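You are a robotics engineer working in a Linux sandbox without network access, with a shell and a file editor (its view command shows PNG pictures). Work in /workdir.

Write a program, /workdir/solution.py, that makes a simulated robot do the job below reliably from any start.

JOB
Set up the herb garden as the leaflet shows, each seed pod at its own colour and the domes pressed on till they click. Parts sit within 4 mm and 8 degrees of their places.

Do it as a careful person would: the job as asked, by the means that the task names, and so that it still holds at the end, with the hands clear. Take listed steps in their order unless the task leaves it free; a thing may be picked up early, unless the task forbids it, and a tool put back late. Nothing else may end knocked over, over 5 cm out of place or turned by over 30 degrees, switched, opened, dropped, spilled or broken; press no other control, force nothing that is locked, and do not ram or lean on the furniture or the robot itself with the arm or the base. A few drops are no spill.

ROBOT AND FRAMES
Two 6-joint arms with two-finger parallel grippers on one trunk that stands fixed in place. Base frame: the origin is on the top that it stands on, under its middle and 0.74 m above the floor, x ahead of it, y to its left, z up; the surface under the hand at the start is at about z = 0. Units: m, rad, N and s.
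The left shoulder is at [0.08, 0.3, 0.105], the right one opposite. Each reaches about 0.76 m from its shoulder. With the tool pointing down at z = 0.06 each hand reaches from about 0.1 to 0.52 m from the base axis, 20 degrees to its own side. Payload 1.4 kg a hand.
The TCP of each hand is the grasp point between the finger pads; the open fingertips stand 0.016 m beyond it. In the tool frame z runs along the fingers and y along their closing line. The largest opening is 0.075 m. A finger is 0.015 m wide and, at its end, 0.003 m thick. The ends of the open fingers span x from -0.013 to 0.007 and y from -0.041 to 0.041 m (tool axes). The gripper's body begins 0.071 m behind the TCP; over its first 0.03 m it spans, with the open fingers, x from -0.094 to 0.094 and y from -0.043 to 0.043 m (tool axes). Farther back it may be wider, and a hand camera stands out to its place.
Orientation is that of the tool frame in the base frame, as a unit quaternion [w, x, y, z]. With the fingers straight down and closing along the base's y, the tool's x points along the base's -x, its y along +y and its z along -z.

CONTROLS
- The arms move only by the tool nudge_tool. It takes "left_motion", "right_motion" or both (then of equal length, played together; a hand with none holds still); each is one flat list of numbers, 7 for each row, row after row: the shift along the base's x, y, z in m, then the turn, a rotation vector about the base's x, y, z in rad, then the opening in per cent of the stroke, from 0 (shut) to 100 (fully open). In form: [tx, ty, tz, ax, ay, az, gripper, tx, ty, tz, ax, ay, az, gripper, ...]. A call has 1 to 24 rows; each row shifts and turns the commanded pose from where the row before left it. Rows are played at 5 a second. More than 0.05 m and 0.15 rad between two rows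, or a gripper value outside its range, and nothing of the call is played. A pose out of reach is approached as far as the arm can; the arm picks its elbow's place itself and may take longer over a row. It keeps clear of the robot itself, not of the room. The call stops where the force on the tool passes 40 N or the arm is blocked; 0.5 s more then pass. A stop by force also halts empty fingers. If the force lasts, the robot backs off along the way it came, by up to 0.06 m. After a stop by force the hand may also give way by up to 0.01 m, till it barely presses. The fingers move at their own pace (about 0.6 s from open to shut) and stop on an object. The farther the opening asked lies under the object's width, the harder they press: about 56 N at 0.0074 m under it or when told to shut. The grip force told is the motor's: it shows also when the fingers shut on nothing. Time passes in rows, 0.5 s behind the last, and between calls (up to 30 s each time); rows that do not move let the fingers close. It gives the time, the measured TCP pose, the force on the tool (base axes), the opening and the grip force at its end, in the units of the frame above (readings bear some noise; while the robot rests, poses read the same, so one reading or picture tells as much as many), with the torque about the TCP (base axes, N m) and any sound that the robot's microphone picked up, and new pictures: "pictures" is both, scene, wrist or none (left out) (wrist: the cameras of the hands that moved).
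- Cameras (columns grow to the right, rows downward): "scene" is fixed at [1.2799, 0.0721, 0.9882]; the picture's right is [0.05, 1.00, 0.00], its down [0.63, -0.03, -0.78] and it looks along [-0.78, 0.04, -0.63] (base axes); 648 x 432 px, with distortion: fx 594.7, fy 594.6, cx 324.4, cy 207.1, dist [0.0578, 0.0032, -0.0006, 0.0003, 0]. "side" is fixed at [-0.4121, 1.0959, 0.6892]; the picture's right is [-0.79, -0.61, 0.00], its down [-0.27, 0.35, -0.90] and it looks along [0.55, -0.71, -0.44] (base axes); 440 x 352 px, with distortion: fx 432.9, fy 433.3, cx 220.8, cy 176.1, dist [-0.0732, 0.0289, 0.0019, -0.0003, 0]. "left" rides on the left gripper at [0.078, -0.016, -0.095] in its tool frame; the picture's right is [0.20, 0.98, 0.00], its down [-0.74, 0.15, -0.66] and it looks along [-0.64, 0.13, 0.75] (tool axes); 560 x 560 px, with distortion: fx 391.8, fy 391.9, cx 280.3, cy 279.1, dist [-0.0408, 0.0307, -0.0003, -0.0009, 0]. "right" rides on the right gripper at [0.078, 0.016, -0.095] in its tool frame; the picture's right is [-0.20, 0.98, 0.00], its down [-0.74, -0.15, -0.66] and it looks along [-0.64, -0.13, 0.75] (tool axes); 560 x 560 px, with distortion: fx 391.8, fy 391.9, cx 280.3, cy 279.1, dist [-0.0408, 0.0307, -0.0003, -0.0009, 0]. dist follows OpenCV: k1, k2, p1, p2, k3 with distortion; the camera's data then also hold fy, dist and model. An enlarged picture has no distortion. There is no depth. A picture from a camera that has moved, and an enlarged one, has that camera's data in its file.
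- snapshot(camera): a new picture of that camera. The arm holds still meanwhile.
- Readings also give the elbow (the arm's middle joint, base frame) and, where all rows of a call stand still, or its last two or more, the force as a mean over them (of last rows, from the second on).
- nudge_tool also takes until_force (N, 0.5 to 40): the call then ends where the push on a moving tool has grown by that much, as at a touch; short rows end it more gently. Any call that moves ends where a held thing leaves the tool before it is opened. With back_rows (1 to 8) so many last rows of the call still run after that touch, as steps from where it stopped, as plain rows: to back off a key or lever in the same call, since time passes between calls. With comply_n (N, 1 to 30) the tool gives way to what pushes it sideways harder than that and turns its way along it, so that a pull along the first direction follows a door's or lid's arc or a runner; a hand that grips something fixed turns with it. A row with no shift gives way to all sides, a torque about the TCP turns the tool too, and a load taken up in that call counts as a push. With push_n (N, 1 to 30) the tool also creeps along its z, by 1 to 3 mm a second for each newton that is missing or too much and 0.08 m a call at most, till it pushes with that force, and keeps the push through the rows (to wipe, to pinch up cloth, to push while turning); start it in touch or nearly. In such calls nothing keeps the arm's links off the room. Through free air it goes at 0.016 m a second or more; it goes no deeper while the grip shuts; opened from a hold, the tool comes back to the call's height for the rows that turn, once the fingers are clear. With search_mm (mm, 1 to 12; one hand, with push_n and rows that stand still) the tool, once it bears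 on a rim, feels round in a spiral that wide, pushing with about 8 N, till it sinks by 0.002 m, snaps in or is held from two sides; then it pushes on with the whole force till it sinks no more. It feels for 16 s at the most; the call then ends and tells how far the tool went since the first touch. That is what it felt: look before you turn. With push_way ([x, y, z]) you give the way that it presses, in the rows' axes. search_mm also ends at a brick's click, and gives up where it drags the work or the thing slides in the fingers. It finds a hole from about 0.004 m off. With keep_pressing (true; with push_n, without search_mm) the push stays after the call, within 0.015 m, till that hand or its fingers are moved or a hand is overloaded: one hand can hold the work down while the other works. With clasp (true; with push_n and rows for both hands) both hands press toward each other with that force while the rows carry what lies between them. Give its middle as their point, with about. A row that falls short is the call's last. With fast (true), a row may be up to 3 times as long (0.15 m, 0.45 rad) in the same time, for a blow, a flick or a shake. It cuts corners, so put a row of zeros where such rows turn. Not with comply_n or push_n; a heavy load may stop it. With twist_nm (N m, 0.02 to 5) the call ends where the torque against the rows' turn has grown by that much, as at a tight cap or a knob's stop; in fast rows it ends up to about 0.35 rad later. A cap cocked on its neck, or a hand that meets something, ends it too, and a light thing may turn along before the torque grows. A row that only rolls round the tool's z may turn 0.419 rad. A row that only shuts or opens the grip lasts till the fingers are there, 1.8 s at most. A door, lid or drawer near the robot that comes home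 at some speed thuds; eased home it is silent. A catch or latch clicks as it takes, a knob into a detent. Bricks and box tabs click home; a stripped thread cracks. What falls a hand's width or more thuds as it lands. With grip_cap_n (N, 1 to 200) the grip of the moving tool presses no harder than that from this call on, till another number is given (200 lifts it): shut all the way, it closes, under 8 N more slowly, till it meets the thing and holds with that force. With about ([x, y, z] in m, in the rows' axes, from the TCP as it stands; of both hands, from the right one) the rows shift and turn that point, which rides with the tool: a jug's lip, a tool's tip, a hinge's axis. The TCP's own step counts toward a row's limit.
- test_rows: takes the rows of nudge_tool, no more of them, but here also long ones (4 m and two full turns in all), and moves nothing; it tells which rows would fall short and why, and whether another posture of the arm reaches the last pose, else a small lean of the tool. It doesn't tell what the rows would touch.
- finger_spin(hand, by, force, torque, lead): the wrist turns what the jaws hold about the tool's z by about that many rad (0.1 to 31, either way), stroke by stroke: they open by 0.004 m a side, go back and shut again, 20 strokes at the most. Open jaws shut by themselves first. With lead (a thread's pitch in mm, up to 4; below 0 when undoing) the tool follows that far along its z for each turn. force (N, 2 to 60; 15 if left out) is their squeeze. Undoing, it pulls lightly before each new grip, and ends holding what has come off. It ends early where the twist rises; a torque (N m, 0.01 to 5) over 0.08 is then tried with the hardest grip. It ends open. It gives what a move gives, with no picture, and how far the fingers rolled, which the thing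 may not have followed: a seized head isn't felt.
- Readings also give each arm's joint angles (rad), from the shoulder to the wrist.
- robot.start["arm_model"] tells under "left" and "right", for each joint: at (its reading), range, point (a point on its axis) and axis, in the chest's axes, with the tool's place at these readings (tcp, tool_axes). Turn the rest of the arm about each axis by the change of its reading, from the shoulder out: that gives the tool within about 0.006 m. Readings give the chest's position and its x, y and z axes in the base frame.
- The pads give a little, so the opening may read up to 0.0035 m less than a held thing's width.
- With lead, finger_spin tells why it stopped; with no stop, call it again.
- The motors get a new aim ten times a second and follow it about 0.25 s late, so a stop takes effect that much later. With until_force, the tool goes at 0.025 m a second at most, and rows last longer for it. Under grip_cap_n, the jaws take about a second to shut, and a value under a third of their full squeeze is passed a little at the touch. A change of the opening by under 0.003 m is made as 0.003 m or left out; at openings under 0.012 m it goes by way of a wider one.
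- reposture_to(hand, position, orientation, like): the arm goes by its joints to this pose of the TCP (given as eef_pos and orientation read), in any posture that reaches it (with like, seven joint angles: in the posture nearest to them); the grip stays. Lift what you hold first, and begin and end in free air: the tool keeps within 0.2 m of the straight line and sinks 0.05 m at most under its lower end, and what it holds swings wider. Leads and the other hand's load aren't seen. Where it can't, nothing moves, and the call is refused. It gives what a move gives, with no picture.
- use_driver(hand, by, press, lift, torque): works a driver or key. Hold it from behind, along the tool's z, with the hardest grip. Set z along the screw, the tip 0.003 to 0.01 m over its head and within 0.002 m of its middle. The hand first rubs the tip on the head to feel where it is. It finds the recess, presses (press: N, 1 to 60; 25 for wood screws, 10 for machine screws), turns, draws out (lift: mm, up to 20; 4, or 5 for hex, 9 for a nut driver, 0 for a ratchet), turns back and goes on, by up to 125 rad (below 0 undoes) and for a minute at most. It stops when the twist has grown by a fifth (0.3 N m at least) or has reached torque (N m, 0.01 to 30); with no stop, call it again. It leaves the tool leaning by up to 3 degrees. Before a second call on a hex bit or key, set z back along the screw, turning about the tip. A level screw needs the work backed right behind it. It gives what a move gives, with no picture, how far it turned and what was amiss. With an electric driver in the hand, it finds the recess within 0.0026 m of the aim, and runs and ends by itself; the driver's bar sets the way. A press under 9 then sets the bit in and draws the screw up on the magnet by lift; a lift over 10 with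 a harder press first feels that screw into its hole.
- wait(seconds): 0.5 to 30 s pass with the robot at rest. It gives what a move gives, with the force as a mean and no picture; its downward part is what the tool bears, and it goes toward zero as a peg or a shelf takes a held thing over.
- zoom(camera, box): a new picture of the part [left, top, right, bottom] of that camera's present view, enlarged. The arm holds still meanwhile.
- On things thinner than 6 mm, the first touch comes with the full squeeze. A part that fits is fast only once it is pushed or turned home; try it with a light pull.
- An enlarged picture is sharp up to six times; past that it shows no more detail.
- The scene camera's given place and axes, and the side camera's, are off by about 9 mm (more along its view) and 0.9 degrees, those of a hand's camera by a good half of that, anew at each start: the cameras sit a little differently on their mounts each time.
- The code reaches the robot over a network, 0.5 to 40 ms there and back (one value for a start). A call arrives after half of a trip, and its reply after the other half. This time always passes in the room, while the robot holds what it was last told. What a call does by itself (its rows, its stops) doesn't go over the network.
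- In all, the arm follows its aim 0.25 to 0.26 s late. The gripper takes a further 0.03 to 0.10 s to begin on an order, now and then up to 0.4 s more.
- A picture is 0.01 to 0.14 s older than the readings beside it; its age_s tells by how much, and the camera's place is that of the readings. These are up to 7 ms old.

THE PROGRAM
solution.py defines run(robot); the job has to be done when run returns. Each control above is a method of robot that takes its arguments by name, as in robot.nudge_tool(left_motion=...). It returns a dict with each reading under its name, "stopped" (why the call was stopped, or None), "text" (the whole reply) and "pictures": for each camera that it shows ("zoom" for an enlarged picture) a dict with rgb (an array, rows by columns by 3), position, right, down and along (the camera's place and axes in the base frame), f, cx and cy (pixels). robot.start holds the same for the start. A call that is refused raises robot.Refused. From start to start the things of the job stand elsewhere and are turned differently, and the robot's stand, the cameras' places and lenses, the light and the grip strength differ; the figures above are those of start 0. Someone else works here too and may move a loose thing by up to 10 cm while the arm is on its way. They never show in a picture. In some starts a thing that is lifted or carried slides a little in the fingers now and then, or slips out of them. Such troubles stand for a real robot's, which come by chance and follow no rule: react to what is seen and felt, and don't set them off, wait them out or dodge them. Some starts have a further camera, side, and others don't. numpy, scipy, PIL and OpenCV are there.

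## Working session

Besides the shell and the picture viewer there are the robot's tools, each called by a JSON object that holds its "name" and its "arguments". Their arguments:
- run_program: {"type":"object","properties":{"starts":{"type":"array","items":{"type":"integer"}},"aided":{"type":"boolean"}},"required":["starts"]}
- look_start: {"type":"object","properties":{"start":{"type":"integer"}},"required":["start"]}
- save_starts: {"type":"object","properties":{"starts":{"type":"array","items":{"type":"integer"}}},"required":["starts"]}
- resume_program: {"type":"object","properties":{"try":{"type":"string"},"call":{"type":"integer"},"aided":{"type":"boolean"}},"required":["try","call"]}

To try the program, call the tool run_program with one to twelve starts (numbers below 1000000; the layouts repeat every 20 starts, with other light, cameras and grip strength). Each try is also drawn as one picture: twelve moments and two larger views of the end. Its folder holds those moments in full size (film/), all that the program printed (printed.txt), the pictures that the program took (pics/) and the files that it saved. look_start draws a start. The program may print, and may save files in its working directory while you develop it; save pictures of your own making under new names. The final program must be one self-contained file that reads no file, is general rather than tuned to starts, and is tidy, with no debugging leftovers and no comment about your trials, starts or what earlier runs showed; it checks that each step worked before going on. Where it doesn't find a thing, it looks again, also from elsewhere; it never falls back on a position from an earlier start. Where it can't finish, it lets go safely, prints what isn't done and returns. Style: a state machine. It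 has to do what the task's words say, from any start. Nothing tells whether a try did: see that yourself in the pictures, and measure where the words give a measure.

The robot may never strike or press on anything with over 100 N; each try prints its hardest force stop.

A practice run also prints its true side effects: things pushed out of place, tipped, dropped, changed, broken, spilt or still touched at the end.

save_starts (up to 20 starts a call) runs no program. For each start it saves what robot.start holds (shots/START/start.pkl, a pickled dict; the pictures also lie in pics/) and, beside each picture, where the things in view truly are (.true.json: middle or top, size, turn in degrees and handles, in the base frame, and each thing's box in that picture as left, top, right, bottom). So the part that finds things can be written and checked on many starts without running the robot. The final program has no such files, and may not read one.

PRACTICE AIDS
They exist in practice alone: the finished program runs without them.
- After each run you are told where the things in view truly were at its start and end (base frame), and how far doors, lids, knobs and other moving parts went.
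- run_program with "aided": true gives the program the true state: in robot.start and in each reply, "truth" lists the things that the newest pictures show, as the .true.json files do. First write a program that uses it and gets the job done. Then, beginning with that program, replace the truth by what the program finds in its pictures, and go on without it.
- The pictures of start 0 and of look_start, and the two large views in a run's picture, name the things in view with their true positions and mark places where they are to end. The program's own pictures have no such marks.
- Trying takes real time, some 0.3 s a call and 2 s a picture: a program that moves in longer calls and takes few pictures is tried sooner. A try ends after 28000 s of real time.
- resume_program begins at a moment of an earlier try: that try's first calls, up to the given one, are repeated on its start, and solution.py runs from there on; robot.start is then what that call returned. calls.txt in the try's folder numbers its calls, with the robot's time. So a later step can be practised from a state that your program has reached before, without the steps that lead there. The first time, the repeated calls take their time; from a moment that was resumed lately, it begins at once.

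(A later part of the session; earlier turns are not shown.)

```bash
cd /workdir && cat src/a_geometry.py src/d_vision.py
```

```text
"""Sets up the herb garden as its leaflet shows.

The parts are found and followed by fitting their outlines to the pictures. A Kalman filter keeps
their poses together with the errors of the arms and cameras. A state machine (Job) takes the parts
in the leaflet's order, checks every step in the pictures, and repeats or looks again where needed.
"""
import contextlib
import copy
import functools
import itertools
import math
from dataclasses import dataclass
from enum import Enum, auto

import cv2
import numpy as np
from scipy.optimize import linear_sum_assignment
from scipy.spatial import ConvexHull
from scipy.spatial.transform import Rotation

MM = 0.001
DEG = np.pi / 180
X, Y, Z = np.eye(3)


# ----------------------------------------------------------------------------------------------
# Poses: 4x4 matrices. Twists: a shift and a rotation vector.

def unit(v):
    v = np.asarray(v, float)
    return v / np.maximum(np.linalg.norm(v, axis=-1, keepdims=True), 1e-12)


def skew(v):
    return np.array([[0, -v[2], v[1]], [v[2], 0, -v[0]], [-v[1], v[0], 0]])


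def rot(axis, angle):
    k = skew(axis)
    return np.eye(3) + np.sin(angle) * k + (1 - np.cos(angle)) * k @ k


def rotvec(rotation):
    return Rotation.from_matrix(rotation).as_rotvec()


def pose(position=(0, 0, 0), rotation=np.eye(3)):
    result = np.eye(4)
    result[:3, :3], result[:3, 3] = rotation, position
    return result


def inverse(t):
    return pose(-t[:3, :3].T @ t[:3, 3], t[:3, :3].T)


def apply(t, points):
    return np.asarray(points) @ t[:3, :3].T + t[:3, 3]


def raised(t, height):
    return pose(height * Z) @ t


def heading(t):
    return np.arctan2(t[1, 0] - t[0, 1], t[0, 0] + t[1, 1])


def lean(t):
    return np.arccos(np.clip(t[2, 2], -1, 1))


def screw(turn):
    angle, k = max(np.linalg.norm(turn), 1e-4), skew(turn)
    return np.eye(3) + (1 - np.cos(angle)) / angle ** 2 * k + (angle - np.sin(angle)) / angle ** 3 * k @ k


def exp(twist):
    return pose(screw(twist[3:]) @ twist[:3], Rotation.from_rotvec(twist[3:]).as_matrix())


def log(t):
    turn = rotvec(t[:3, :3])
    return np.r_[np.linalg.solve(screw(turn), t[:3, 3]), turn]


def adjoint(t):
    result = np.zeros((6, 6))
    result[:3, :3] = result[3:, 3:] = t[:3, :3]
    result[:3, 3:] = skew(t[:3, 3]) @ t[:3, :3]
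    return result


def spread(shift_mm, turn_deg):
    """Standard deviations of a twist."""
    return np.r_[np.broadcast_to(shift_mm, 3) * MM, np.broadcast_to(turn_deg, 3) * DEG]


# ----------------------------------------------------------------------------------------------
# Kinematics of an arm, in the frame of its own foot. side is +1 for the left arm, -1 for the right.

SIDES = {"left": 1, "right": -1}
SHOULDER = np.array([0.02, 0, 0.105])
UPPER_ARM, FOREARM, WRIST = 0.264, np.array([0.245, 0, 0.06]), 0.074
TOOL = np.array([0.044, 0, 0.1663])
DOWN = np.diag([-1.0, 1, -1])
JOINTS_LOW = np.array([-2.583, -1.536, 0.49, -1.536, 0.035, -2.059])
JOINTS_HIGH = np.array([3.019, 2.059, 2.52, 1.536, 3.107, 2.059])


def foot(side):
    return pose((0.06, 0.3 * side, 0))


def forward(side, q):
    """The tool's pose, a point on each joint's axis, and the axes."""
    swing = rot(Z, -side * q[0])
    shoulder = swing @ SHOULDER
    elbow = shoulder + swing @ rot(Y, q[1]) @ Z * UPPER_ARM
    wrist = elbow + swing @ rot(Y, q[1] + q[2] - np.pi / 2) @ FOREARM
    pitch = swing @ rot(Y, q[1] + q[2] + q[3] - np.pi)
    knuckle = wrist - pitch @ Z * WRIST
    tool = pitch @ rot(X, side * (q[4] - np.pi / 2)) @ rot(Z, side * q[5]) @ DOWN
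    points = np.array([np.zeros(3), shoulder, elbow, wrist, knuckle, knuckle])
    axes = np.array([-side * Z, swing @ Y, swing @ Y, swing @ Y, side * pitch @ X, -side * tool @ Z])
    return pose(knuckle + tool @ TOOL, tool), points, axes


def joint_twists(side, q):
    _, points, axes = forward(side, q)
    return np.hstack([np.cross(points, axes), axes]).T


def tool_slopes(side, q):
    """How the tool's position changes with each joint."""
    return (adjoint(pose(-forward(side, q)[0][:3, 3])) @ joint_twists(side, q))[:3]


def backward(side, tool):
    """The joint angles for a pose of the tool, or None if it is too far."""
    knuckle = tool[:3, 3] - tool[:3, :3] @ TOOL
    swing = np.arctan2(knuckle[1], knuckle[0])
    m = rot(Z, -swing) @ tool[:3, :3] @ DOWN
    pitch = np.arctan2(m[0, 2], m[2, 2])
    out = np.hypot(*knuckle[:2]) - SHOULDER[0] + WRIST * np.sin(pitch)
    up = knuckle[2] - SHOULDER[2] + WRIST * np.cos(pitch)
    a, b, d = UPPER_ARM, np.linalg.norm(FOREARM), np.hypot(out, up)
    if not 0.05 < d < a + b:
        return None
    shoulder = np.arctan2(out, up) - np.arccos((a * a + d * d - b * b) / (2 * a * d))
    elbow = np.pi - np.arccos((a * a + b * b - d * d) / (2 * a * b)) + np.arctan2(FOREARM[2], FOREARM[0])
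    return np.array([-side * swing, shoulder, elbow, pitch + np.pi - shoulder - elbow,
                     np.pi / 2 - side * np.arcsin(m[1, 2]), side * np.arctan2(m[1, 0], m[1, 1])])


def margin(q):
    """How far the joints stay from their limits."""
    return -1.0 if q is None else min((q - JOINTS_LOW).min(), (JOINTS_HIGH - q).min())


def pointing(azimuth, tilt):
    """The tool's rotation with the fingers tilted from straight down toward an azimuth."""
    return rot(Z, azimuth) @ rot(Y, -tilt) @ DOWN


# ----------------------------------------------------------------------------------------------
# Pictures, and fitting shapes to them.

# Red against blue, green against both, the tolerance of these, and the range of log brightness.
COLOURS = {
    "green": (-0.05, 0.69, 0.28, 4.0, 6.0), "purple": (-0.23, -0.58, 0.2, 4.0, 6.0),
    "yellow": (1.25, 0.54, 0.26, 4.2, 6.0), "pink": (0.32, -0.45, 0.18, 4.3, 6.0),
    "blue": (-0.85, 0.08, 0.35, 4.0, 6.0), "white": (0.04, 0.02, 0.2, 4.7, 6.0),
    "slate": (-0.1, 0.01, 0.22, 4.2, 5.35), "black": (-0.02, 0.0, 0.25, 3.0, 4.9),
}
COLOUR_NAMES = [*COLOURS, "label", "not white"]
GRIPPER_GREY = np.array([1.03, 1.01, 0.95])
DIRECTIONS = 8
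BLURS = np.array([1.0, 2.0, 4.0, 7.0])
HALF_CONTRAST = 0.035
RANDOM = np.random.default_rng(0)


def tones_of(rgb):
    """Log brightness, red against blue, and green against both."""
    red, green, blue = cv2.split(cv2.GaussianBlur(np.log(rgb.astype(np.float32) + 25), (0, 0), 0.8))
    return np.dstack([(red + green + blue) / 3, 1.3 * (red - blue), 1.5 * green - 0.75 * (red + blue)])


class View:
    """A picture, the frame of its camera, the gains that undo its colour cast, and the robot's solids at that moment."""

    def __init__(self, picture, camera, balance, robot_solids):
        self.rgb, self.camera, self.balance, self.robot_solids = picture["rgb"], camera, balance, robot_solids
        self.focal = np.array([picture["f"], picture.get("fy", picture["f"])])
        self.centre = np.array([picture["cx"], picture["cy"]])
        self.distortion = np.array(picture.get("dist", np.zeros(5)), float)
        self.size = np.array(self.rgb.shape[1::-1])
        self.tones, self.maps = tones_of(self.rgb), {}

    def project(self, points):
        """Pixels of points that are given in the camera's axes."""
        depth = np.maximum(points[..., 2], MM)
        x, y = np.clip(points[..., 0] / depth, -1.3, 1.3), np.clip(points[..., 1] / depth, -1.3, 1.3)
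        k1, k2, p1, p2, k3 = self.distortion
        r = x * x + y * y
        radial = 1 + r * (k1 + r * (k2 + r * k3))
        return np.stack([x * radial + 2 * p1 * x * y + p2 * (r + 2 * x * x),
                         y * radial + p1 * (r + 2 * y * y) + 2 * p2 * x * y], -1) * self.focal + self.centre

    def inside(self, pixels, border=4):
        return ((pixels > border) & (pixels < self.size - 1 - border)).all(-1)

    def covered(self):
        """Which of every fourth pixel the robot takes up."""
        grid = np.stack(np.meshgrid(*(np.arange(2, n, 4) for n in self.size)), -1)
        camera, slopes = self.camera.pose(), (grid.reshape(-1, 2) - self.centre) / self.focal
        rays = np.column_stack([slopes, np.ones(len(slopes))]) @ camera[:3, :3].T
        ends = camera[:3, 3] + rays * (camera[2, 3] - 0.03) / np.maximum(-rays[:, 2:], 0.05)
        return self.robot_solids.hide(camera[:3, 3], ends, 2 * MM).reshape(grid.shape[:2])

    def shows(self, pixels):
        """Whether these pixels lie in the picture and are not taken up by the robot."""
        column, row = (np.clip(pixels[..., k], 0, self.size[k] - 3).astype(np.int32) // 4 for k in (0, 1))
        return self.inside(pixels) & ~self.covered[row, column]

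    def edge_maps(self):
        dx, dy = (cv2.Sobel(self.tones, cv2.CV_32F, *order) / 8 for order in ((1, 0), (0, 1)))
        xx, xy, yy = (dx * dx).sum(2), (dx * dy).sum(2), (dy * dy).sum(2)
        angles = np.arange(DIRECTIONS, dtype=np.float32) * np.pi / DIRECTIONS
        along = [np.sqrt(np.abs(c * c * xx + 2 * c * s * xy + s * s * yy)) for c, s in zip(np.cos(angles), np.sin(angles))]
        strengths = [np.maximum(along[k] - 1.3 * along[k - DIRECTIONS // 2], 0) for k in range(DIRECTIONS)]
        return [strength / (strength + HALF_CONTRAST) for strength in strengths]

    def colour_maps(self):
        """How well each pixel matches each colour; a strong colour may show deeper or paler than it is listed."""
        (light, a, b), maps = cv2.split(tones_of(np.minimum(self.rgb * self.balance, 255 * self.balance.min()))), []
        for a0, b0, tolerance, low, high in COLOURS.values():
            depth = math.hypot(a0, b0)
            scale = np.maximum(np.hypot(a, b) / depth, 0.75) if depth > 0.4 else 1
            maps.append(np.exp(-((a / scale - a0) ** 2 + (b / scale - b0) ** 2) / (2 * tolerance ** 2))
                        * np.clip(np.minimum(light - low, high - light) / 0.3 + 0.5, 0, 1))
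        return maps + [np.max(maps[:len(POD_COLOURS)], axis=0), 1 - maps[COLOUR_NAMES.index("white")]]

    def evidence(self, layers, pixels, blur):
        """From 0 to 1: an edge of some direction, or a colour, near these pixels."""
        blur = BLURS[np.abs(np.log(BLURS / max(blur, 0.1))).argmin()]
        if not self.maps:
            self.maps[0] = [(layer * 255).astype(np.uint8) for layer in self.edge_maps() + self.colour_maps()]
        if blur not in self.maps:
            disc = cv2.getStructuringElement(cv2.MORPH_ELLIPSE, (2 * int(blur / 2) + 1,) * 2)
            self.maps[blur] = np.array([cv2.GaussianBlur(cv2.dilate(layer, disc), (0, 0), 0.7 * blur)
                                        for layer in self.maps[0]])
        column, row = (np.clip(pixels[..., k] + 0.5, 0, self.size[k] - 1).astype(np.int32) for k in (0, 1))
        return self.maps[blur][layers, row, column] * np.float32(1 / 255)

    def nearest_edges(self, pixels, normals, reach):
        """For each point the offset along its normal to the most likely edge, and how clear that is."""
        span = int(np.ceil(reach)) + 1
        steps = np.arange(-span - 1, span + 2)
        lines = pixels[:, None] + steps[:, None] * normals[:, None]
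        tangents = normals[:, None, ::-1] * [1, -1]
        profile = sum(cv2.remap(self.tones, (lines + k * tangents).astype(np.float32), None, cv2.INTER_LINEAR,
                                borderMode=cv2.BORDER_REPLICATE) for k in (-2, 0, 2)) / 3
        slope = np.linalg.norm(profile[:, 2:] - profile[:, :-2], axis=2) / 2
        before, here, after = slope[:, :-2], slope[:, 1:-1], slope[:, 2:]
        clarity = (here >= after) * (here > before) * (here > 0.01) * here / (here + HALF_CONTRAST)
        offsets = steps[2:-2] + np.clip((before - after) / np.minimum(2 * (before - 2 * here + after), -1e-9), -0.5, 0.5)
        best = np.arange(len(pixels)), (clarity * np.exp(-0.5 * (offsets / (0.6 * reach)) ** 2)).argmax(1)
        return offsets[best], clarity[best]


def direction_layers(tangents):
    return np.round(np.arctan2(-tangents[..., 0], tangents[..., 1]) * DIRECTIONS / np.pi).astype(int) % DIRECTIONS


def colour_layers(shape):
    return DIRECTIONS + np.array([COLOUR_NAMES.index(colour) for colour in shape.colours], int)


class Sight:
    """One thing as one view should show it. slack is how far its picture lies off the filter's pose."""

    def __init__(self, view, thing):
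        self.view, self.thing, self.slack = view, thing, np.zeros(6)
        self.shown = self.spots_shown = None

    def relative(self):
        return inverse(self.view.camera.pose()) @ self.thing.frame.pose() @ exp(self.slack)

    def choose_points(self, solids):
        """Notes which points of the shape are in plain view."""
        view, shape, relative = self.view, self.thing.shape, self.relative()
        camera, eye = view.camera.pose(), inverse(relative)[:3, 3]
        points, _, weights = shape.outline(eye)
        seen = apply(relative, np.vstack([points, shape.spots[:, :3]]))
        shown = np.r_[weights > 0, shape.facing(eye)] & (seen[:, 2] > 0.03) & view.inside(view.project(seen))
        if self.thing.frame.pose()[2, 3] < 20 * MM and not KINDS[self.thing.kind].flat:
            shown[:len(points)] &= points[:, 2] > TRAY_DEPTH
        total = max(weights.sum(), 1e-9)
        if shown.any():
            world = apply(camera @ relative @ exp(-self.slack) @ inverse(relative), seen[shown])
            hidden = solids.hide(camera[:3, 3], world, -0.7 * MM)
            if self.thing.kind != "gripper":
                hidden |= view.robot_solids.hide(camera[:3, 3], apply(camera, seen[shown]), 0.5 * MM)
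            shown[shown] = ~hidden
        self.shown, self.spots_shown = np.flatnonzero(shown[:len(points)]), np.flatnonzero(shown[len(points):])
        self.amount = weights[self.shown].sum()
        self.share = self.amount / total

    def project(self):
        """Pixels of the shown edge points and spots, and how they move with a twist of the thing."""
        view, shape, relative = self.view, self.thing.shape, self.relative()
        points, tangents, self.weights = (a[self.shown] for a in shape.outline(inverse(relative)[:3, 3]))
        count, points = len(points), np.vstack([points, shape.spots[self.spots_shown, :3]])
        seen = apply(relative, points)
        self.pixels = view.project(seen)
        slopes = np.stack([view.project(seen + 1e-5 * axis) - self.pixels for axis in relative[:3, :3].T], -1) / 1e-5
        self.motion = np.concatenate([slopes, np.cross(points[:, None], slopes)], -1)
        tangents = unit(np.einsum("nij,nj->ni", slopes[:count], tangents))
        self.normals = tangents[:, ::-1] * [1, -1]
        self.layers = np.r_[direction_layers(tangents), colour_layers(shape)[self.spots_shown]]
        self.tolerance = np.hypot(0.6, 0.3 * MM * view.focal[0] / np.median(seen[:, 2]))

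    def match(self, reach):
        count = len(self.shown)
        self.offsets, self.clarity = self.view.nearest_edges(self.pixels[:count], self.normals, reach * self.tolerance)
        self.rows = np.einsum("ni,nij->nj", self.normals, self.motion[:count])

    def normal_equations(self, step):
        misfit = (self.offsets - self.rows @ step) / self.tolerance
        weights = self.weights * self.clarity / (1 + misfit ** 2) / (1.5 * self.tolerance) ** 2
        return (self.rows.T * weights) @ self.rows, (self.rows.T * weights) @ self.offsets

    def support(self):
        """From 0 to 1: how well the edges, and how well the colours, are borne out."""
        count = len(self.shown)
        evidence = self.view.evidence(self.layers, self.pixels, 1.0)
        hits = np.exp(-0.5 * (self.offsets / self.tolerance) ** 2) * (self.clarity > 0) * np.minimum(evidence[:count] / 0.3, 1)
        return hits @ self.weights / max(self.weights.sum(), 1e-9), evidence[count:].mean() if len(evidence) > count + 2 else 1.0

    def pixels_of(self, points):
        return self.view.project(apply(self.relative(), points))

    def borne_out(self):
        edges, colours = self.support()
        return edges > 0.62 or (edges > 0.3 and colours > 0.15)


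def search(sights, roots):
    """Finds where the sights lie within their doubt; roots turn standard normal numbers into their twists.

    Returns the best such numbers and the directions among them that were searched."""
    view = sights[0].view
    motion = np.concatenate([sight.motion @ root for sight, root in zip(sights, roots)])
    pixels, layers = (np.concatenate([getattr(sight, name) for sight in sights]) for name in ("pixels", "layers"))
    weights = np.concatenate([np.r_[sight.weights, np.ones(len(sight.spots_shown))] for sight in sights])
    picked = RANDOM.permutation(len(pixels))[:500]
    motion, pixels, layers, weights = motion[picked], pixels[picked], layers[picked], weights[picked] / weights[picked].sum()
    edges, colours = weights * (layers < DIRECTIONS), (layers >= DIRECTIONS) / ((layers >= DIRECTIONS).sum() + 2)
    _, sizes, ways = np.linalg.svd((motion * np.sqrt(weights)[:, None, None]).reshape(-1, motion.shape[2]), full_matrices=False)
    tolerance = np.mean([sight.tolerance for sight in sights])
    count = min(6, int((sizes > 0.6 * tolerance).sum()))
    if not count:
        return np.zeros(motion.shape[2]), ways[:0]
    sizes, ways = sizes[:count], ways[:count]
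    motion = (motion @ ways.T).reshape(-1, count).astype(np.float32)
    blur = np.clip(sizes[0] / 4, tolerance, BLURS[-1])
    samples = RANDOM.normal(0, 1.4, (2500 if sizes[0] > 8 * tolerance else 700, count))
    for _ in range(3 + int(np.log(blur / tolerance) / np.log(1.4))):
        moved = pixels.astype(np.float32) + (samples.astype(np.float32) @ motion.T).reshape(len(samples), -1, 2)
        evidence = view.evidence(layers, moved, blur)
        scores = (evidence @ edges) * (1 + evidence @ colours) - 0.003 * (samples ** 2).sum(1)
        best = samples[np.argsort(-scores)[:30]]
        children = np.repeat(best, 15, 0)
        samples = np.vstack([best, children + RANDOM.normal(size=children.shape) * np.minimum(0.7 * blur / sizes, 0.7)])
        blur = max(blur / 1.4, 0.7 * tolerance)
    return best[0] @ ways, ways


class Fit:
    """Fits things to a view and corrects the filter by those that the picture bears out."""

    SLACK = spread(0.12, 0.12)

    def __init__(self, belief, view, things, others=()):
        self.belief, self.view = belief, view
        self.bystanders = [thing for thing in (*things, *others) if not thing.shape.clear and thing.kind != "gripper"]
        self.prior, self.step = belief.values(), np.zeros(len(belief.cov))
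        self.sights = [Sight(view, thing) for thing in things]
        self.seen, self.missed = {}, {}
        self.choose_points()
        if self.sights:
            self.locate()
            self.choose_points()
        for reach in (4, 3):
            self.refine(reach)
        self.drop_unsupported()
        for reach in (3, 2.5):
            self.refine(reach)
        self.seen = {sight.thing: sight for sight in self.sights}
        if self.sights:
            belief.shrink(self.gained)
        else:
            belief.assume(self.prior, 0 * self.step)

    def support(self, thing):
        return self.seen[thing].support()[0] if thing in self.seen else 0.0

    def tint(self, thing):
        return self.seen[thing].support()[1] if thing in self.seen else 0.0

    def share(self, thing):
        """How much of the thing's outline should be in plain view."""
        sight = self.seen.get(thing) or self.missed.get(thing)
        return sight.share if sight else 0.0

    def lacks(self, thing):
        """Whether the picture should show a thing plainly and does not."""
        return thing in self.missed and self.share(thing) > 0.35 and self.missed[thing].support()[0] < 0.3

    def choose_points(self):
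        solids = Solids([(thing.frame.pose(), thing.shape) for thing in self.bystanders])
        for sight in self.sights:
            sight.choose_points(solids)
        self.sights = [sight for sight in self.sights if sight.amount > 12 and sight.share > 0.08]

    def linearised(self):
        jacobian = np.vstack([sight.thing.frame.jacobian_from(self.view.camera) for sight in self.sights])
        reach = self.belief.cov @ jacobian.T
        return jacobian, reach, np.tile(self.SLACK ** 2, len(self.sights))

    def locate(self):
        """A coarse search: first for all things together, then for each one within what doubt is left."""
        jacobian, reach, _ = self.linearised()
        variances, axes = np.linalg.eigh(jacobian @ reach)
        keep = variances > 1e-12
        roots = (axes[:, keep] * np.sqrt(variances[keep])).reshape(len(self.sights), 6, -1)
        for sight in self.sights:
            sight.project()
        best, ways = search(self.sights, roots)
        self.step = reach @ (axes[:, keep] / np.sqrt(variances[keep])) @ best
        self.belief.assume(self.prior, self.step)
        for sight, root in zip(self.sights, roots):
            rest = root - 0.9 * root @ ways.T @ ways
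            sight.project()
            sight.slack = rest @ search([sight], [rest])[0]

    def refine(self, reach_in_tolerances):
        if not self.sights:
            return
        for sight in self.sights:
            sight.project()
            sight.match(reach_in_tolerances)
        jacobian, reach, slack = self.linearised()
        doubt = jacobian @ reach + np.diag(slack)
        start = jacobian @ self.step + np.concatenate([sight.slack for sight in self.sights])
        size, change = len(start), np.zeros(len(start))
        information, pull = np.zeros((size, size)), np.zeros(size)
        for _ in range(5):
            for k, sight in zip(range(0, size, 6), self.sights):
                information[k:k + 6, k:k + 6], pull[k:k + 6] = sight.normal_equations(change[k:k + 6])
            system = np.eye(size) + information @ doubt
            weights = np.linalg.solve(system, information @ start + pull)
            change = doubt @ weights - start
        self.step, self.gained = reach @ weights, reach @ np.linalg.solve(system, information) @ reach.T
        self.belief.assume(self.prior, self.step)
        for sight, part in zip(self.sights, (slack * weights).reshape(-1, 6)):
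            sight.slack = part

    def drop_unsupported(self):
        for sight in self.sights:
            sight.project()
            sight.match(2.5)
        self.missed = {sight.thing: sight for sight in self.sights if not sight.borne_out()}
        self.sights = [sight for sight in self.sights if sight.thing not in self.missed]


class Scan:
    """Searches a view for a shape that rests in some attitude. A place is a row of x, y, z and heading."""

    def __init__(self, shape, view, rest, headings):
        self.shape, self.view, self.rest, self.headings = shape, view, rest, headings
        self.camera = view.camera.pose()
        points = apply(rest, shape.points())
        self.middle, self.radius = shape.extent()
        self.swing = np.hypot(*points[:, :2].T).max()
        self.step = np.clip(self.radius / 8, 6 * MM, 12 * MM)

    def pose(self, place):
        return pose(place[:3], rot(Z, place[3])) @ self.rest

    def score(self, places, shape, blur, edges=True):
        """From 0 to 1 for each place. Every colour of the shape has to be there, and so has its outline."""
        if len(places) > 4000:
            parts = np.array_split(places, len(places) // 4000 + 1)
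            return np.concatenate([self.score(part, shape, blur, edges) for part in parts])
        view, turns = self.view, Rotation.from_rotvec(places[:, 3:] * Z).as_matrix()
        axes = (turns @ self.rest[:3, :3]).transpose(0, 2, 1) @ self.camera[:3, :3]
        offsets = apply(inverse(self.camera), places[:, :3] + turns @ self.rest[:3, 3])[:, None]
        eyes = -(offsets @ axes.transpose(0, 2, 1))[:, 0]
        blur *= view.focal[0] / np.median(np.linalg.norm(eyes - self.middle, axis=1))
        layers = colour_layers(shape)
        groups = (layers[:, None] == np.unique(layers)).astype(float)
        pixels = view.project(shape.spots[:, :3] @ axes + offsets)
        shown = shape.facing(eyes) & view.shows(pixels)
        tint = (((view.evidence(layers, pixels, blur / 2) * shown) @ groups + 0.3) / (shown @ groups + 1)).prod(1)
        if not edges:
            return tint
        points, tangents, weights = shape.outline(eyes)
        seen, tangents = points @ axes + offsets, tangents @ axes
        tangents = tangents[..., :2] * seen[..., 2:] - seen[..., :2] * tangents[..., 2:]
        pixels = view.project(seen)
        shown = weights * view.shows(pixels) / np.maximum(weights.sum(1, keepdims=True), 1e-9)
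        outline = (view.evidence(direction_layers(tangents), pixels, blur) * shown).sum(1) / (shown.sum(1) + 0.3)
        return outline * tint ** (0.5 / max(groups.shape[1], 1))

    def places(self, low, high, taken):
        """A grid of the places between two corners that lie in the picture, neither in nor behind the taken solids."""
        heights = np.unique(low[2] + (high[2] - low[2]) * np.array([0.2, 0.8]))
        grid = np.stack(np.meshgrid(*(np.arange(low[k], high[k], self.step) for k in (0, 1)), heights), -1).reshape(-1, 3)
        lift = Z * apply(self.rest, self.middle)[2]
        seen = apply(inverse(self.camera), grid + lift)
        grid = grid[(seen[:, 2] > 0.05) & self.view.inside(self.view.project(seen))]
        if self.radius < 0.1:
            grid = grid[~taken.hide(self.camera[:3, 3], grid + lift, 2 * MM)]
        turns = np.arange(0, self.headings, min(1.3 * self.step / self.swing, 30 * DEG)) if self.headings else np.zeros(1)
        return np.column_stack([np.repeat(grid, len(turns), 0), np.tile(turns - self.headings / 2, len(grid))])

    def best(self, low, high, taken, count):
        """The most likely poses between two corners, with their scores."""
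        places, step, seeds = self.places(low, high, taken), self.step, []
        if not len(places):
            return []
        rough = self.score(places, self.shape.thinned(20), step, edges=not len(self.shape.spots))
        places = places[np.argsort(-rough)[:2500]]
        places = places[np.argsort(-self.score(places, self.shape.thinned(70), 0.6 * step))]
        while len(places) and len(seeds) < count:
            seeds.append(places[0])
            places = places[np.linalg.norm((places - places[0]) * [1, 1, 0, self.swing], axis=1) > 3.5 * step]
        return [self.polish(seed, low[2], high[2]) for seed in seeds]

    def polish(self, place, lowest, highest):
        best, score = place[None], 0.0
        scale = np.array([1, 1, 1.3, bool(self.headings) / min(self.swing, 0.1)])
        for size in self.step * np.array([0.7, 0.45, 0.3, 0.2]):
            places = np.repeat(best, 96 // len(best), 0)
            places = np.vstack([best, places + RANDOM.normal(size=places.shape) * size * scale])
            places[:, 2] = np.clip(places[:, 2], lowest, highest)
            scores = self.score(places, self.shape.thinned(130), max(0.7 * size, self.radius / 50))
            best, score = places[np.argsort(-scores)[:6]], scores.max()
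        return score, self.pose(best[0])
```

```bash
cd /workdir && cat mk.sh && ls dev && cat dev/sum.py dev/domes.py && cat dev/hooks.py 2>/dev/null | head -150
```

```text
#!/bin/bash
# usage: mk.sh 'dict(...)' [extra.py]
cd /workdir
{ cat src/*.py dev/hook.py; sed "s|^_cfg = CFG|_cfg = $1|" dev/log.py; [ -n "$2" ] && cat $2; } > solution.py
python -c "import ast;ast.parse(open('solution.py').read())"
Ws.pkl
col.py
cover.py
creep.py
crop.py
ctl1.py
ctl2.py
d1.py
domes.py
e1.py
e2.py
e3.py
e4.py
e5.py
err.py
fing.pkl
fing.py
fit0.py
fit1.py
fit2.py
fit3.py
hook.py
k0.py
k1.py
kin.py
lampfit.py
lib.py
log.py
mod0.py
mot0.py
mot1.py
ortho.py
p1.py
p2.py
par.json
pic.py
r1.py
replay.py
sheet.py
show.py
sub.py
sum.py
sv.py
sv2.py
t.py
t2.py
t3.py
t4.py
tr8.py
tr9.py
views.pkl
vis0.py
wb.py
wid.py
x1.py
x2.py
x3.py
x4.py
x5.py
x6.py
x7.py
x8.py
x9.py
import sys,glob,re,collections
for f in sorted(glob.glob(f'/workdir/runs/{sys.argv[1]}*/log.txt'),key=lambda f:int(re.search(r'start(\d+)',f)[1])):
    out=[];cur=None;seq=''
    def flush():
        if cur and seq not in('RGCAIrk','RGCAIrkPk'): out.append(f'{cur}@{n0}:{seq}')
    for l in open(f):
        m=re.match(r'([A-Z_]+) n=(\d+) t=\d+ ?([^!\n]*)(!! (\w+) (.*))?',l)
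        if not m or m[1] in('CHOOSE','SURVEY','FINISH'): continue
        k=m[3].strip()
        if k!=cur or (m[1]=='REACH' and re.search(r'Irk(Pk)*$',seq) and k in('pot','dome')): flush(); cur,seq,n0=k,'',m[2]
        seq+=dict(REACH='R',GRASP='G',CARRY='C',ALIGN='A',INSERT='I',SLIP_ON='I',RELEASE='r',CHECK='k',PRESS='P',FIND='f').get(m[1]) or f"[{m[5]}{re.sub(r'[^a-z]','',m[6])}]"
    flush(); T=open(f).read()
    print(f.split('/')[-2],' '.join(out),'|',(re.findall(r'(Not done.*|set up)',T) or ['??'])[0])
import sys,glob,re
for f in sorted(glob.glob(f'/workdir/runs/{sys.argv[1]}*/log.txt')):
    st=k='';o=''
    for l in open(f):
        m=re.match(r'([A-Z_]+) n=(\d+) t=\d+ ?([^!\n]*)',l)
        if m:
            st,k=m[1].replace('SLIP_ON','INSERT'),m[3].strip()
            if k==sys.argv[2] and st in('REACH','INSERT','CHECK','PRESS','RECOVER'): o+={'REACH':f'\n   @{m[2]}','INSERT':' I','CHECK':' k','PRESS':' P','RECOVER':' !!'}[st]
        elif k==sys.argv[2] and st in('INSERT','CHECK','PRESS'):
            m=re.search(r'seat \[(.*)\]',l)
            if m and st!='PRESS':
                v=list(map(float,m[1].split())); o+=' %.0f/%.1f/%.0f°'%(v[2],(v[0]**2+v[1]**2)**.5,(v[3]**2+v[4]**2)**.5)+('?' if '!'+k.split()[0] in l else '')
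            m=re.search(r'push_n=(\d+)',l)
            if m: o+=f' {m[1]}N'+('*' if 'snap' in l else '')
    print(f.split('/')[-2],o)
```

```bash
cd /workdir && python dev/sum.py 034 && python dev/domes.py 034 post && python dev/domes.py 034 lamp && python dev/domes.py 034 dome
```

```text
034_start122 post@586:RGCAIrkRGCAIrk lamp@640:RGCAIrkRGCAIrkPk | set up
034_start125 pot@202:RG[Blocked]fRGCAIrk yellow pod@330:RGCA[Unseenpot]CAIrk pot@363:fk post@594:RGCAIrkRGCAIrk lamp@648:RGCAIrkRGCAICAI[Unseenlamp]CAIrkRGCAIrkRGCA[Unseenpost]CAIrk post@825:fk | set up
034_start126 post@681:RGCAIrkRGCAIrkRGCAIrk lamp@771:RGCAIrkRGCAIrkPk | set up
034_start131 dome@505:R[Unseendome]fRGCAI[Unseendome]CAIrk dome@571:RGCAI[Unseendome]CA[Unseendome]rkRGCAIrk dome@643:R[Unseendome]fkPkRGCAIrkPk post@712:RGCAIrkRGCAIrk lamp@780:RGCAIrkRGCAIrkPk | set up
034_start132 post@601:RGCAIrkRGCAIrk lamp@665:RGCAIrkRGCAIrkPk | set up
034_start133 post@557:RGCAIrkRGCAIrk lamp@612:RGCAIrkRGCAIrkPk | set up
034_start122 
   @586 I 5N k -3/1.9/0°
   @609 I 1/1.8/0° 10N 1/6.8/3° k -0/6.5/4°
034_start125 
   @594 I 5N k -0/2.7/1°
   @620 I 2/1.5/0° 10N 0/7.3/3° k -0/7.7/4° k 1/2.7/3°
034_start126 
   @681 I 5N k -1/3.1/1°
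   @707 I 8/1.3/1° 10N 1/6.9/3° k -0/7.9/4° -1/7.9/3°
   @740 I 2/0.8/0° 10N 1/7.9/3° k -1/8.2/4° -0/1.6/1°
034_start131 
   @712 I 5N k 0/2.0/1°
   @737 I 3/1.4/0° 10N 1/7.3/3° k -1/4.0/0°
034_start132 
   @601 I 5N k 1/1.2/1°
   @626 I 6/0.1/1° 10N 1/8.6/4° k 0/7.3/4°
034_start133 
   @557 I 5N k 1/0.9/0°
   @580 I 4/1.0/0° 10N 0/5.7/3° k -0/5.7/4°
034_start122 
   @640 I 5N k 1/1.0/0°
   @667 I 3/0.3/0° 3/0.7/0° 6N 1/0.6/2° 1/0.8/2° k 2/2.0/2° 2/1.8/2° P 10N k 1/2.1/2°
034_start125 
   @648 I 5N k 0/0.8/0°
   @673 I 18/2.5/4° 18/1.4/4° 6N 18/1.1/5° 18/1.2/5° 16N 17/1.5/6° 17/1.1/6° I 24/6.0/5° 25/1.8/6° 23/5.6/4° 24/1.0/6° 6N 22/7.9/8° 22/1.4/11° 16N -0/6.9/13°? 0/5.2/14°? !! I 5N k 0/0.3/0°
   @768 I 5N k 1/2.3/0°
   @791 !! I 5N k 2/3.6/1°
   @831 I 2/0.8/0° 2/0.4/0° 6N 1/1.2/3° 1/0.7/2° k 2/0.4/3° 2/0.5/3° P 10N k 2/0.2/2°
034_start126 
   @771 I 5N k 2/2.9/0°
   @794 I 2/0.4/0° 2/0.4/0° 6N 1/0.5/2° 1/0.8/2° k 1/0.2/2° 1/0.2/2° P 10N k 2/0.3/2°
034_start131 
   @780 I 5N k 0/0.9/0°
   @806 I 2/0.7/0° 2/0.6/0° 6N 1/1.3/2° 1/1.1/2° k 1/0.7/2° 1/0.5/2° P 10N k 1/0.5/2°
034_start132 
   @665 I 5N k 0/1.6/0°
   @693 I 5/0.6/1° 4/0.2/0° 6N 2/0.9/3° 2/0.6/2° k 2/1.0/2° 1/0.3/2° P 10N k 2/0.3/2°
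034_start133 
   @612 I 5N k 1/0.7/0°
   @637 I 2/0.4/0° 2/0.5/0° 6N 1/1.0/2° 1/1.0/2° k 2/0.8/2° 1/0.5/2° P 10N k 1/0.4/2°
034_start122 
   @397 I 4N 9/0.1/2° 10/0.9/1° 16/0.1/0° 4N 6/0.6/4° k 8/2.3/10° 9/2.4/11°
   @438 I 4N* -2/0.1/1° k
   @468 I 4N* -2/2.2/3° k
   @494 I 4N 1/1.7/3° k 2/0.8/1° P 10N 16N* k
   @537 I 4N -1/1.4/2° k -0/1.5/1° P 10N 16N 21N* k
034_start125 
   @427 I 4N 0/0.3/1° k 1/0.6/1° P 10N 16N 21N* k
   @466 I 4N -0/1.1/2° k 1/0.9/1° P 10N 16N 21N* k
   @512 I 4N -0/2.6/2° k 0/1.3/1° P 10N 16N* k
   @557 I 4N 1/2.9/4° k 1/1.7/3° P 10N 16N* k
034_start126 
   @395 I 4N 1/1.3/1° k 2/1.8/1° P 10N* k
   @433 I 4N 7/0.2/11° k 7/2.0/16° 7/1.5/15°
   @461 I 4N 1/8.1/1° k 4/3.8/7° 4/1.6/16°
   @497 I 4N 2/3.0/3° k 1/0.9/1° P 10N 16N* k
   @552 I 4N 0/2.0/4° k 1/3.0/3° P 10N 16N* k
   @597 I 4N 1/7.1/9° k 1/6.1/9° 2/1.7/19°
   @632 I 4N 1/2.6/3° k 1/1.3/2° P 10N 16N 21N* k
034_start131 
   @414 I 4N -0/1.5/2° k 2/1.7/1° P 10N 16N* k
   @455 I 4N 0/0.4/5° k 2/3.7/1° P 10N 16N* k
   @505 !!
   @515 I 4N 8/8.4/10° 6/4.9/0° 12/6.9/1°? !! I 5N k 0/1.4/0°
   @571 I 4N 8/14.7/8° 17/7.5/2°? !! !! k 1/16.2/0°
   @604 I 4N -15/0.5/6° k -12/2.0/5° -12/2.3/5° -12/2.4/5°
   @643 !! k 2/1.9/1° P 10N 16N* k
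   @669 I 4N 1/1.3/2° k 2/0.5/1° P 10N 16N* k
034_start132 
   @408 I 4N -0/2.5/5° k 1/0.5/3° P 10N 16N* k
   @452 I 4N 1/1.3/1° k 1/0.6/1° P 10N 16N* k
   @498 I 4N -1/3.4/5° k 1/1.4/3° P 10N 16N 21N* k
   @549 I 4N -1/3.2/2° k 0/1.6/1° P 10N 16N* k
034_start133 
   @385 I 4N -1/1.4/1° k 1/0.1/0° P 10N 16N* k
   @426 I 4N 0/0.9/1° k 1/2.1/0° P 10N 16N* k
   @468 I 4N 1/2.1/4° k 2/1.1/1° P 10N 16N 21N* k
   @508 I 4N -0/6.8/7° k 1/0.2/0° P 10N 16N* k
```

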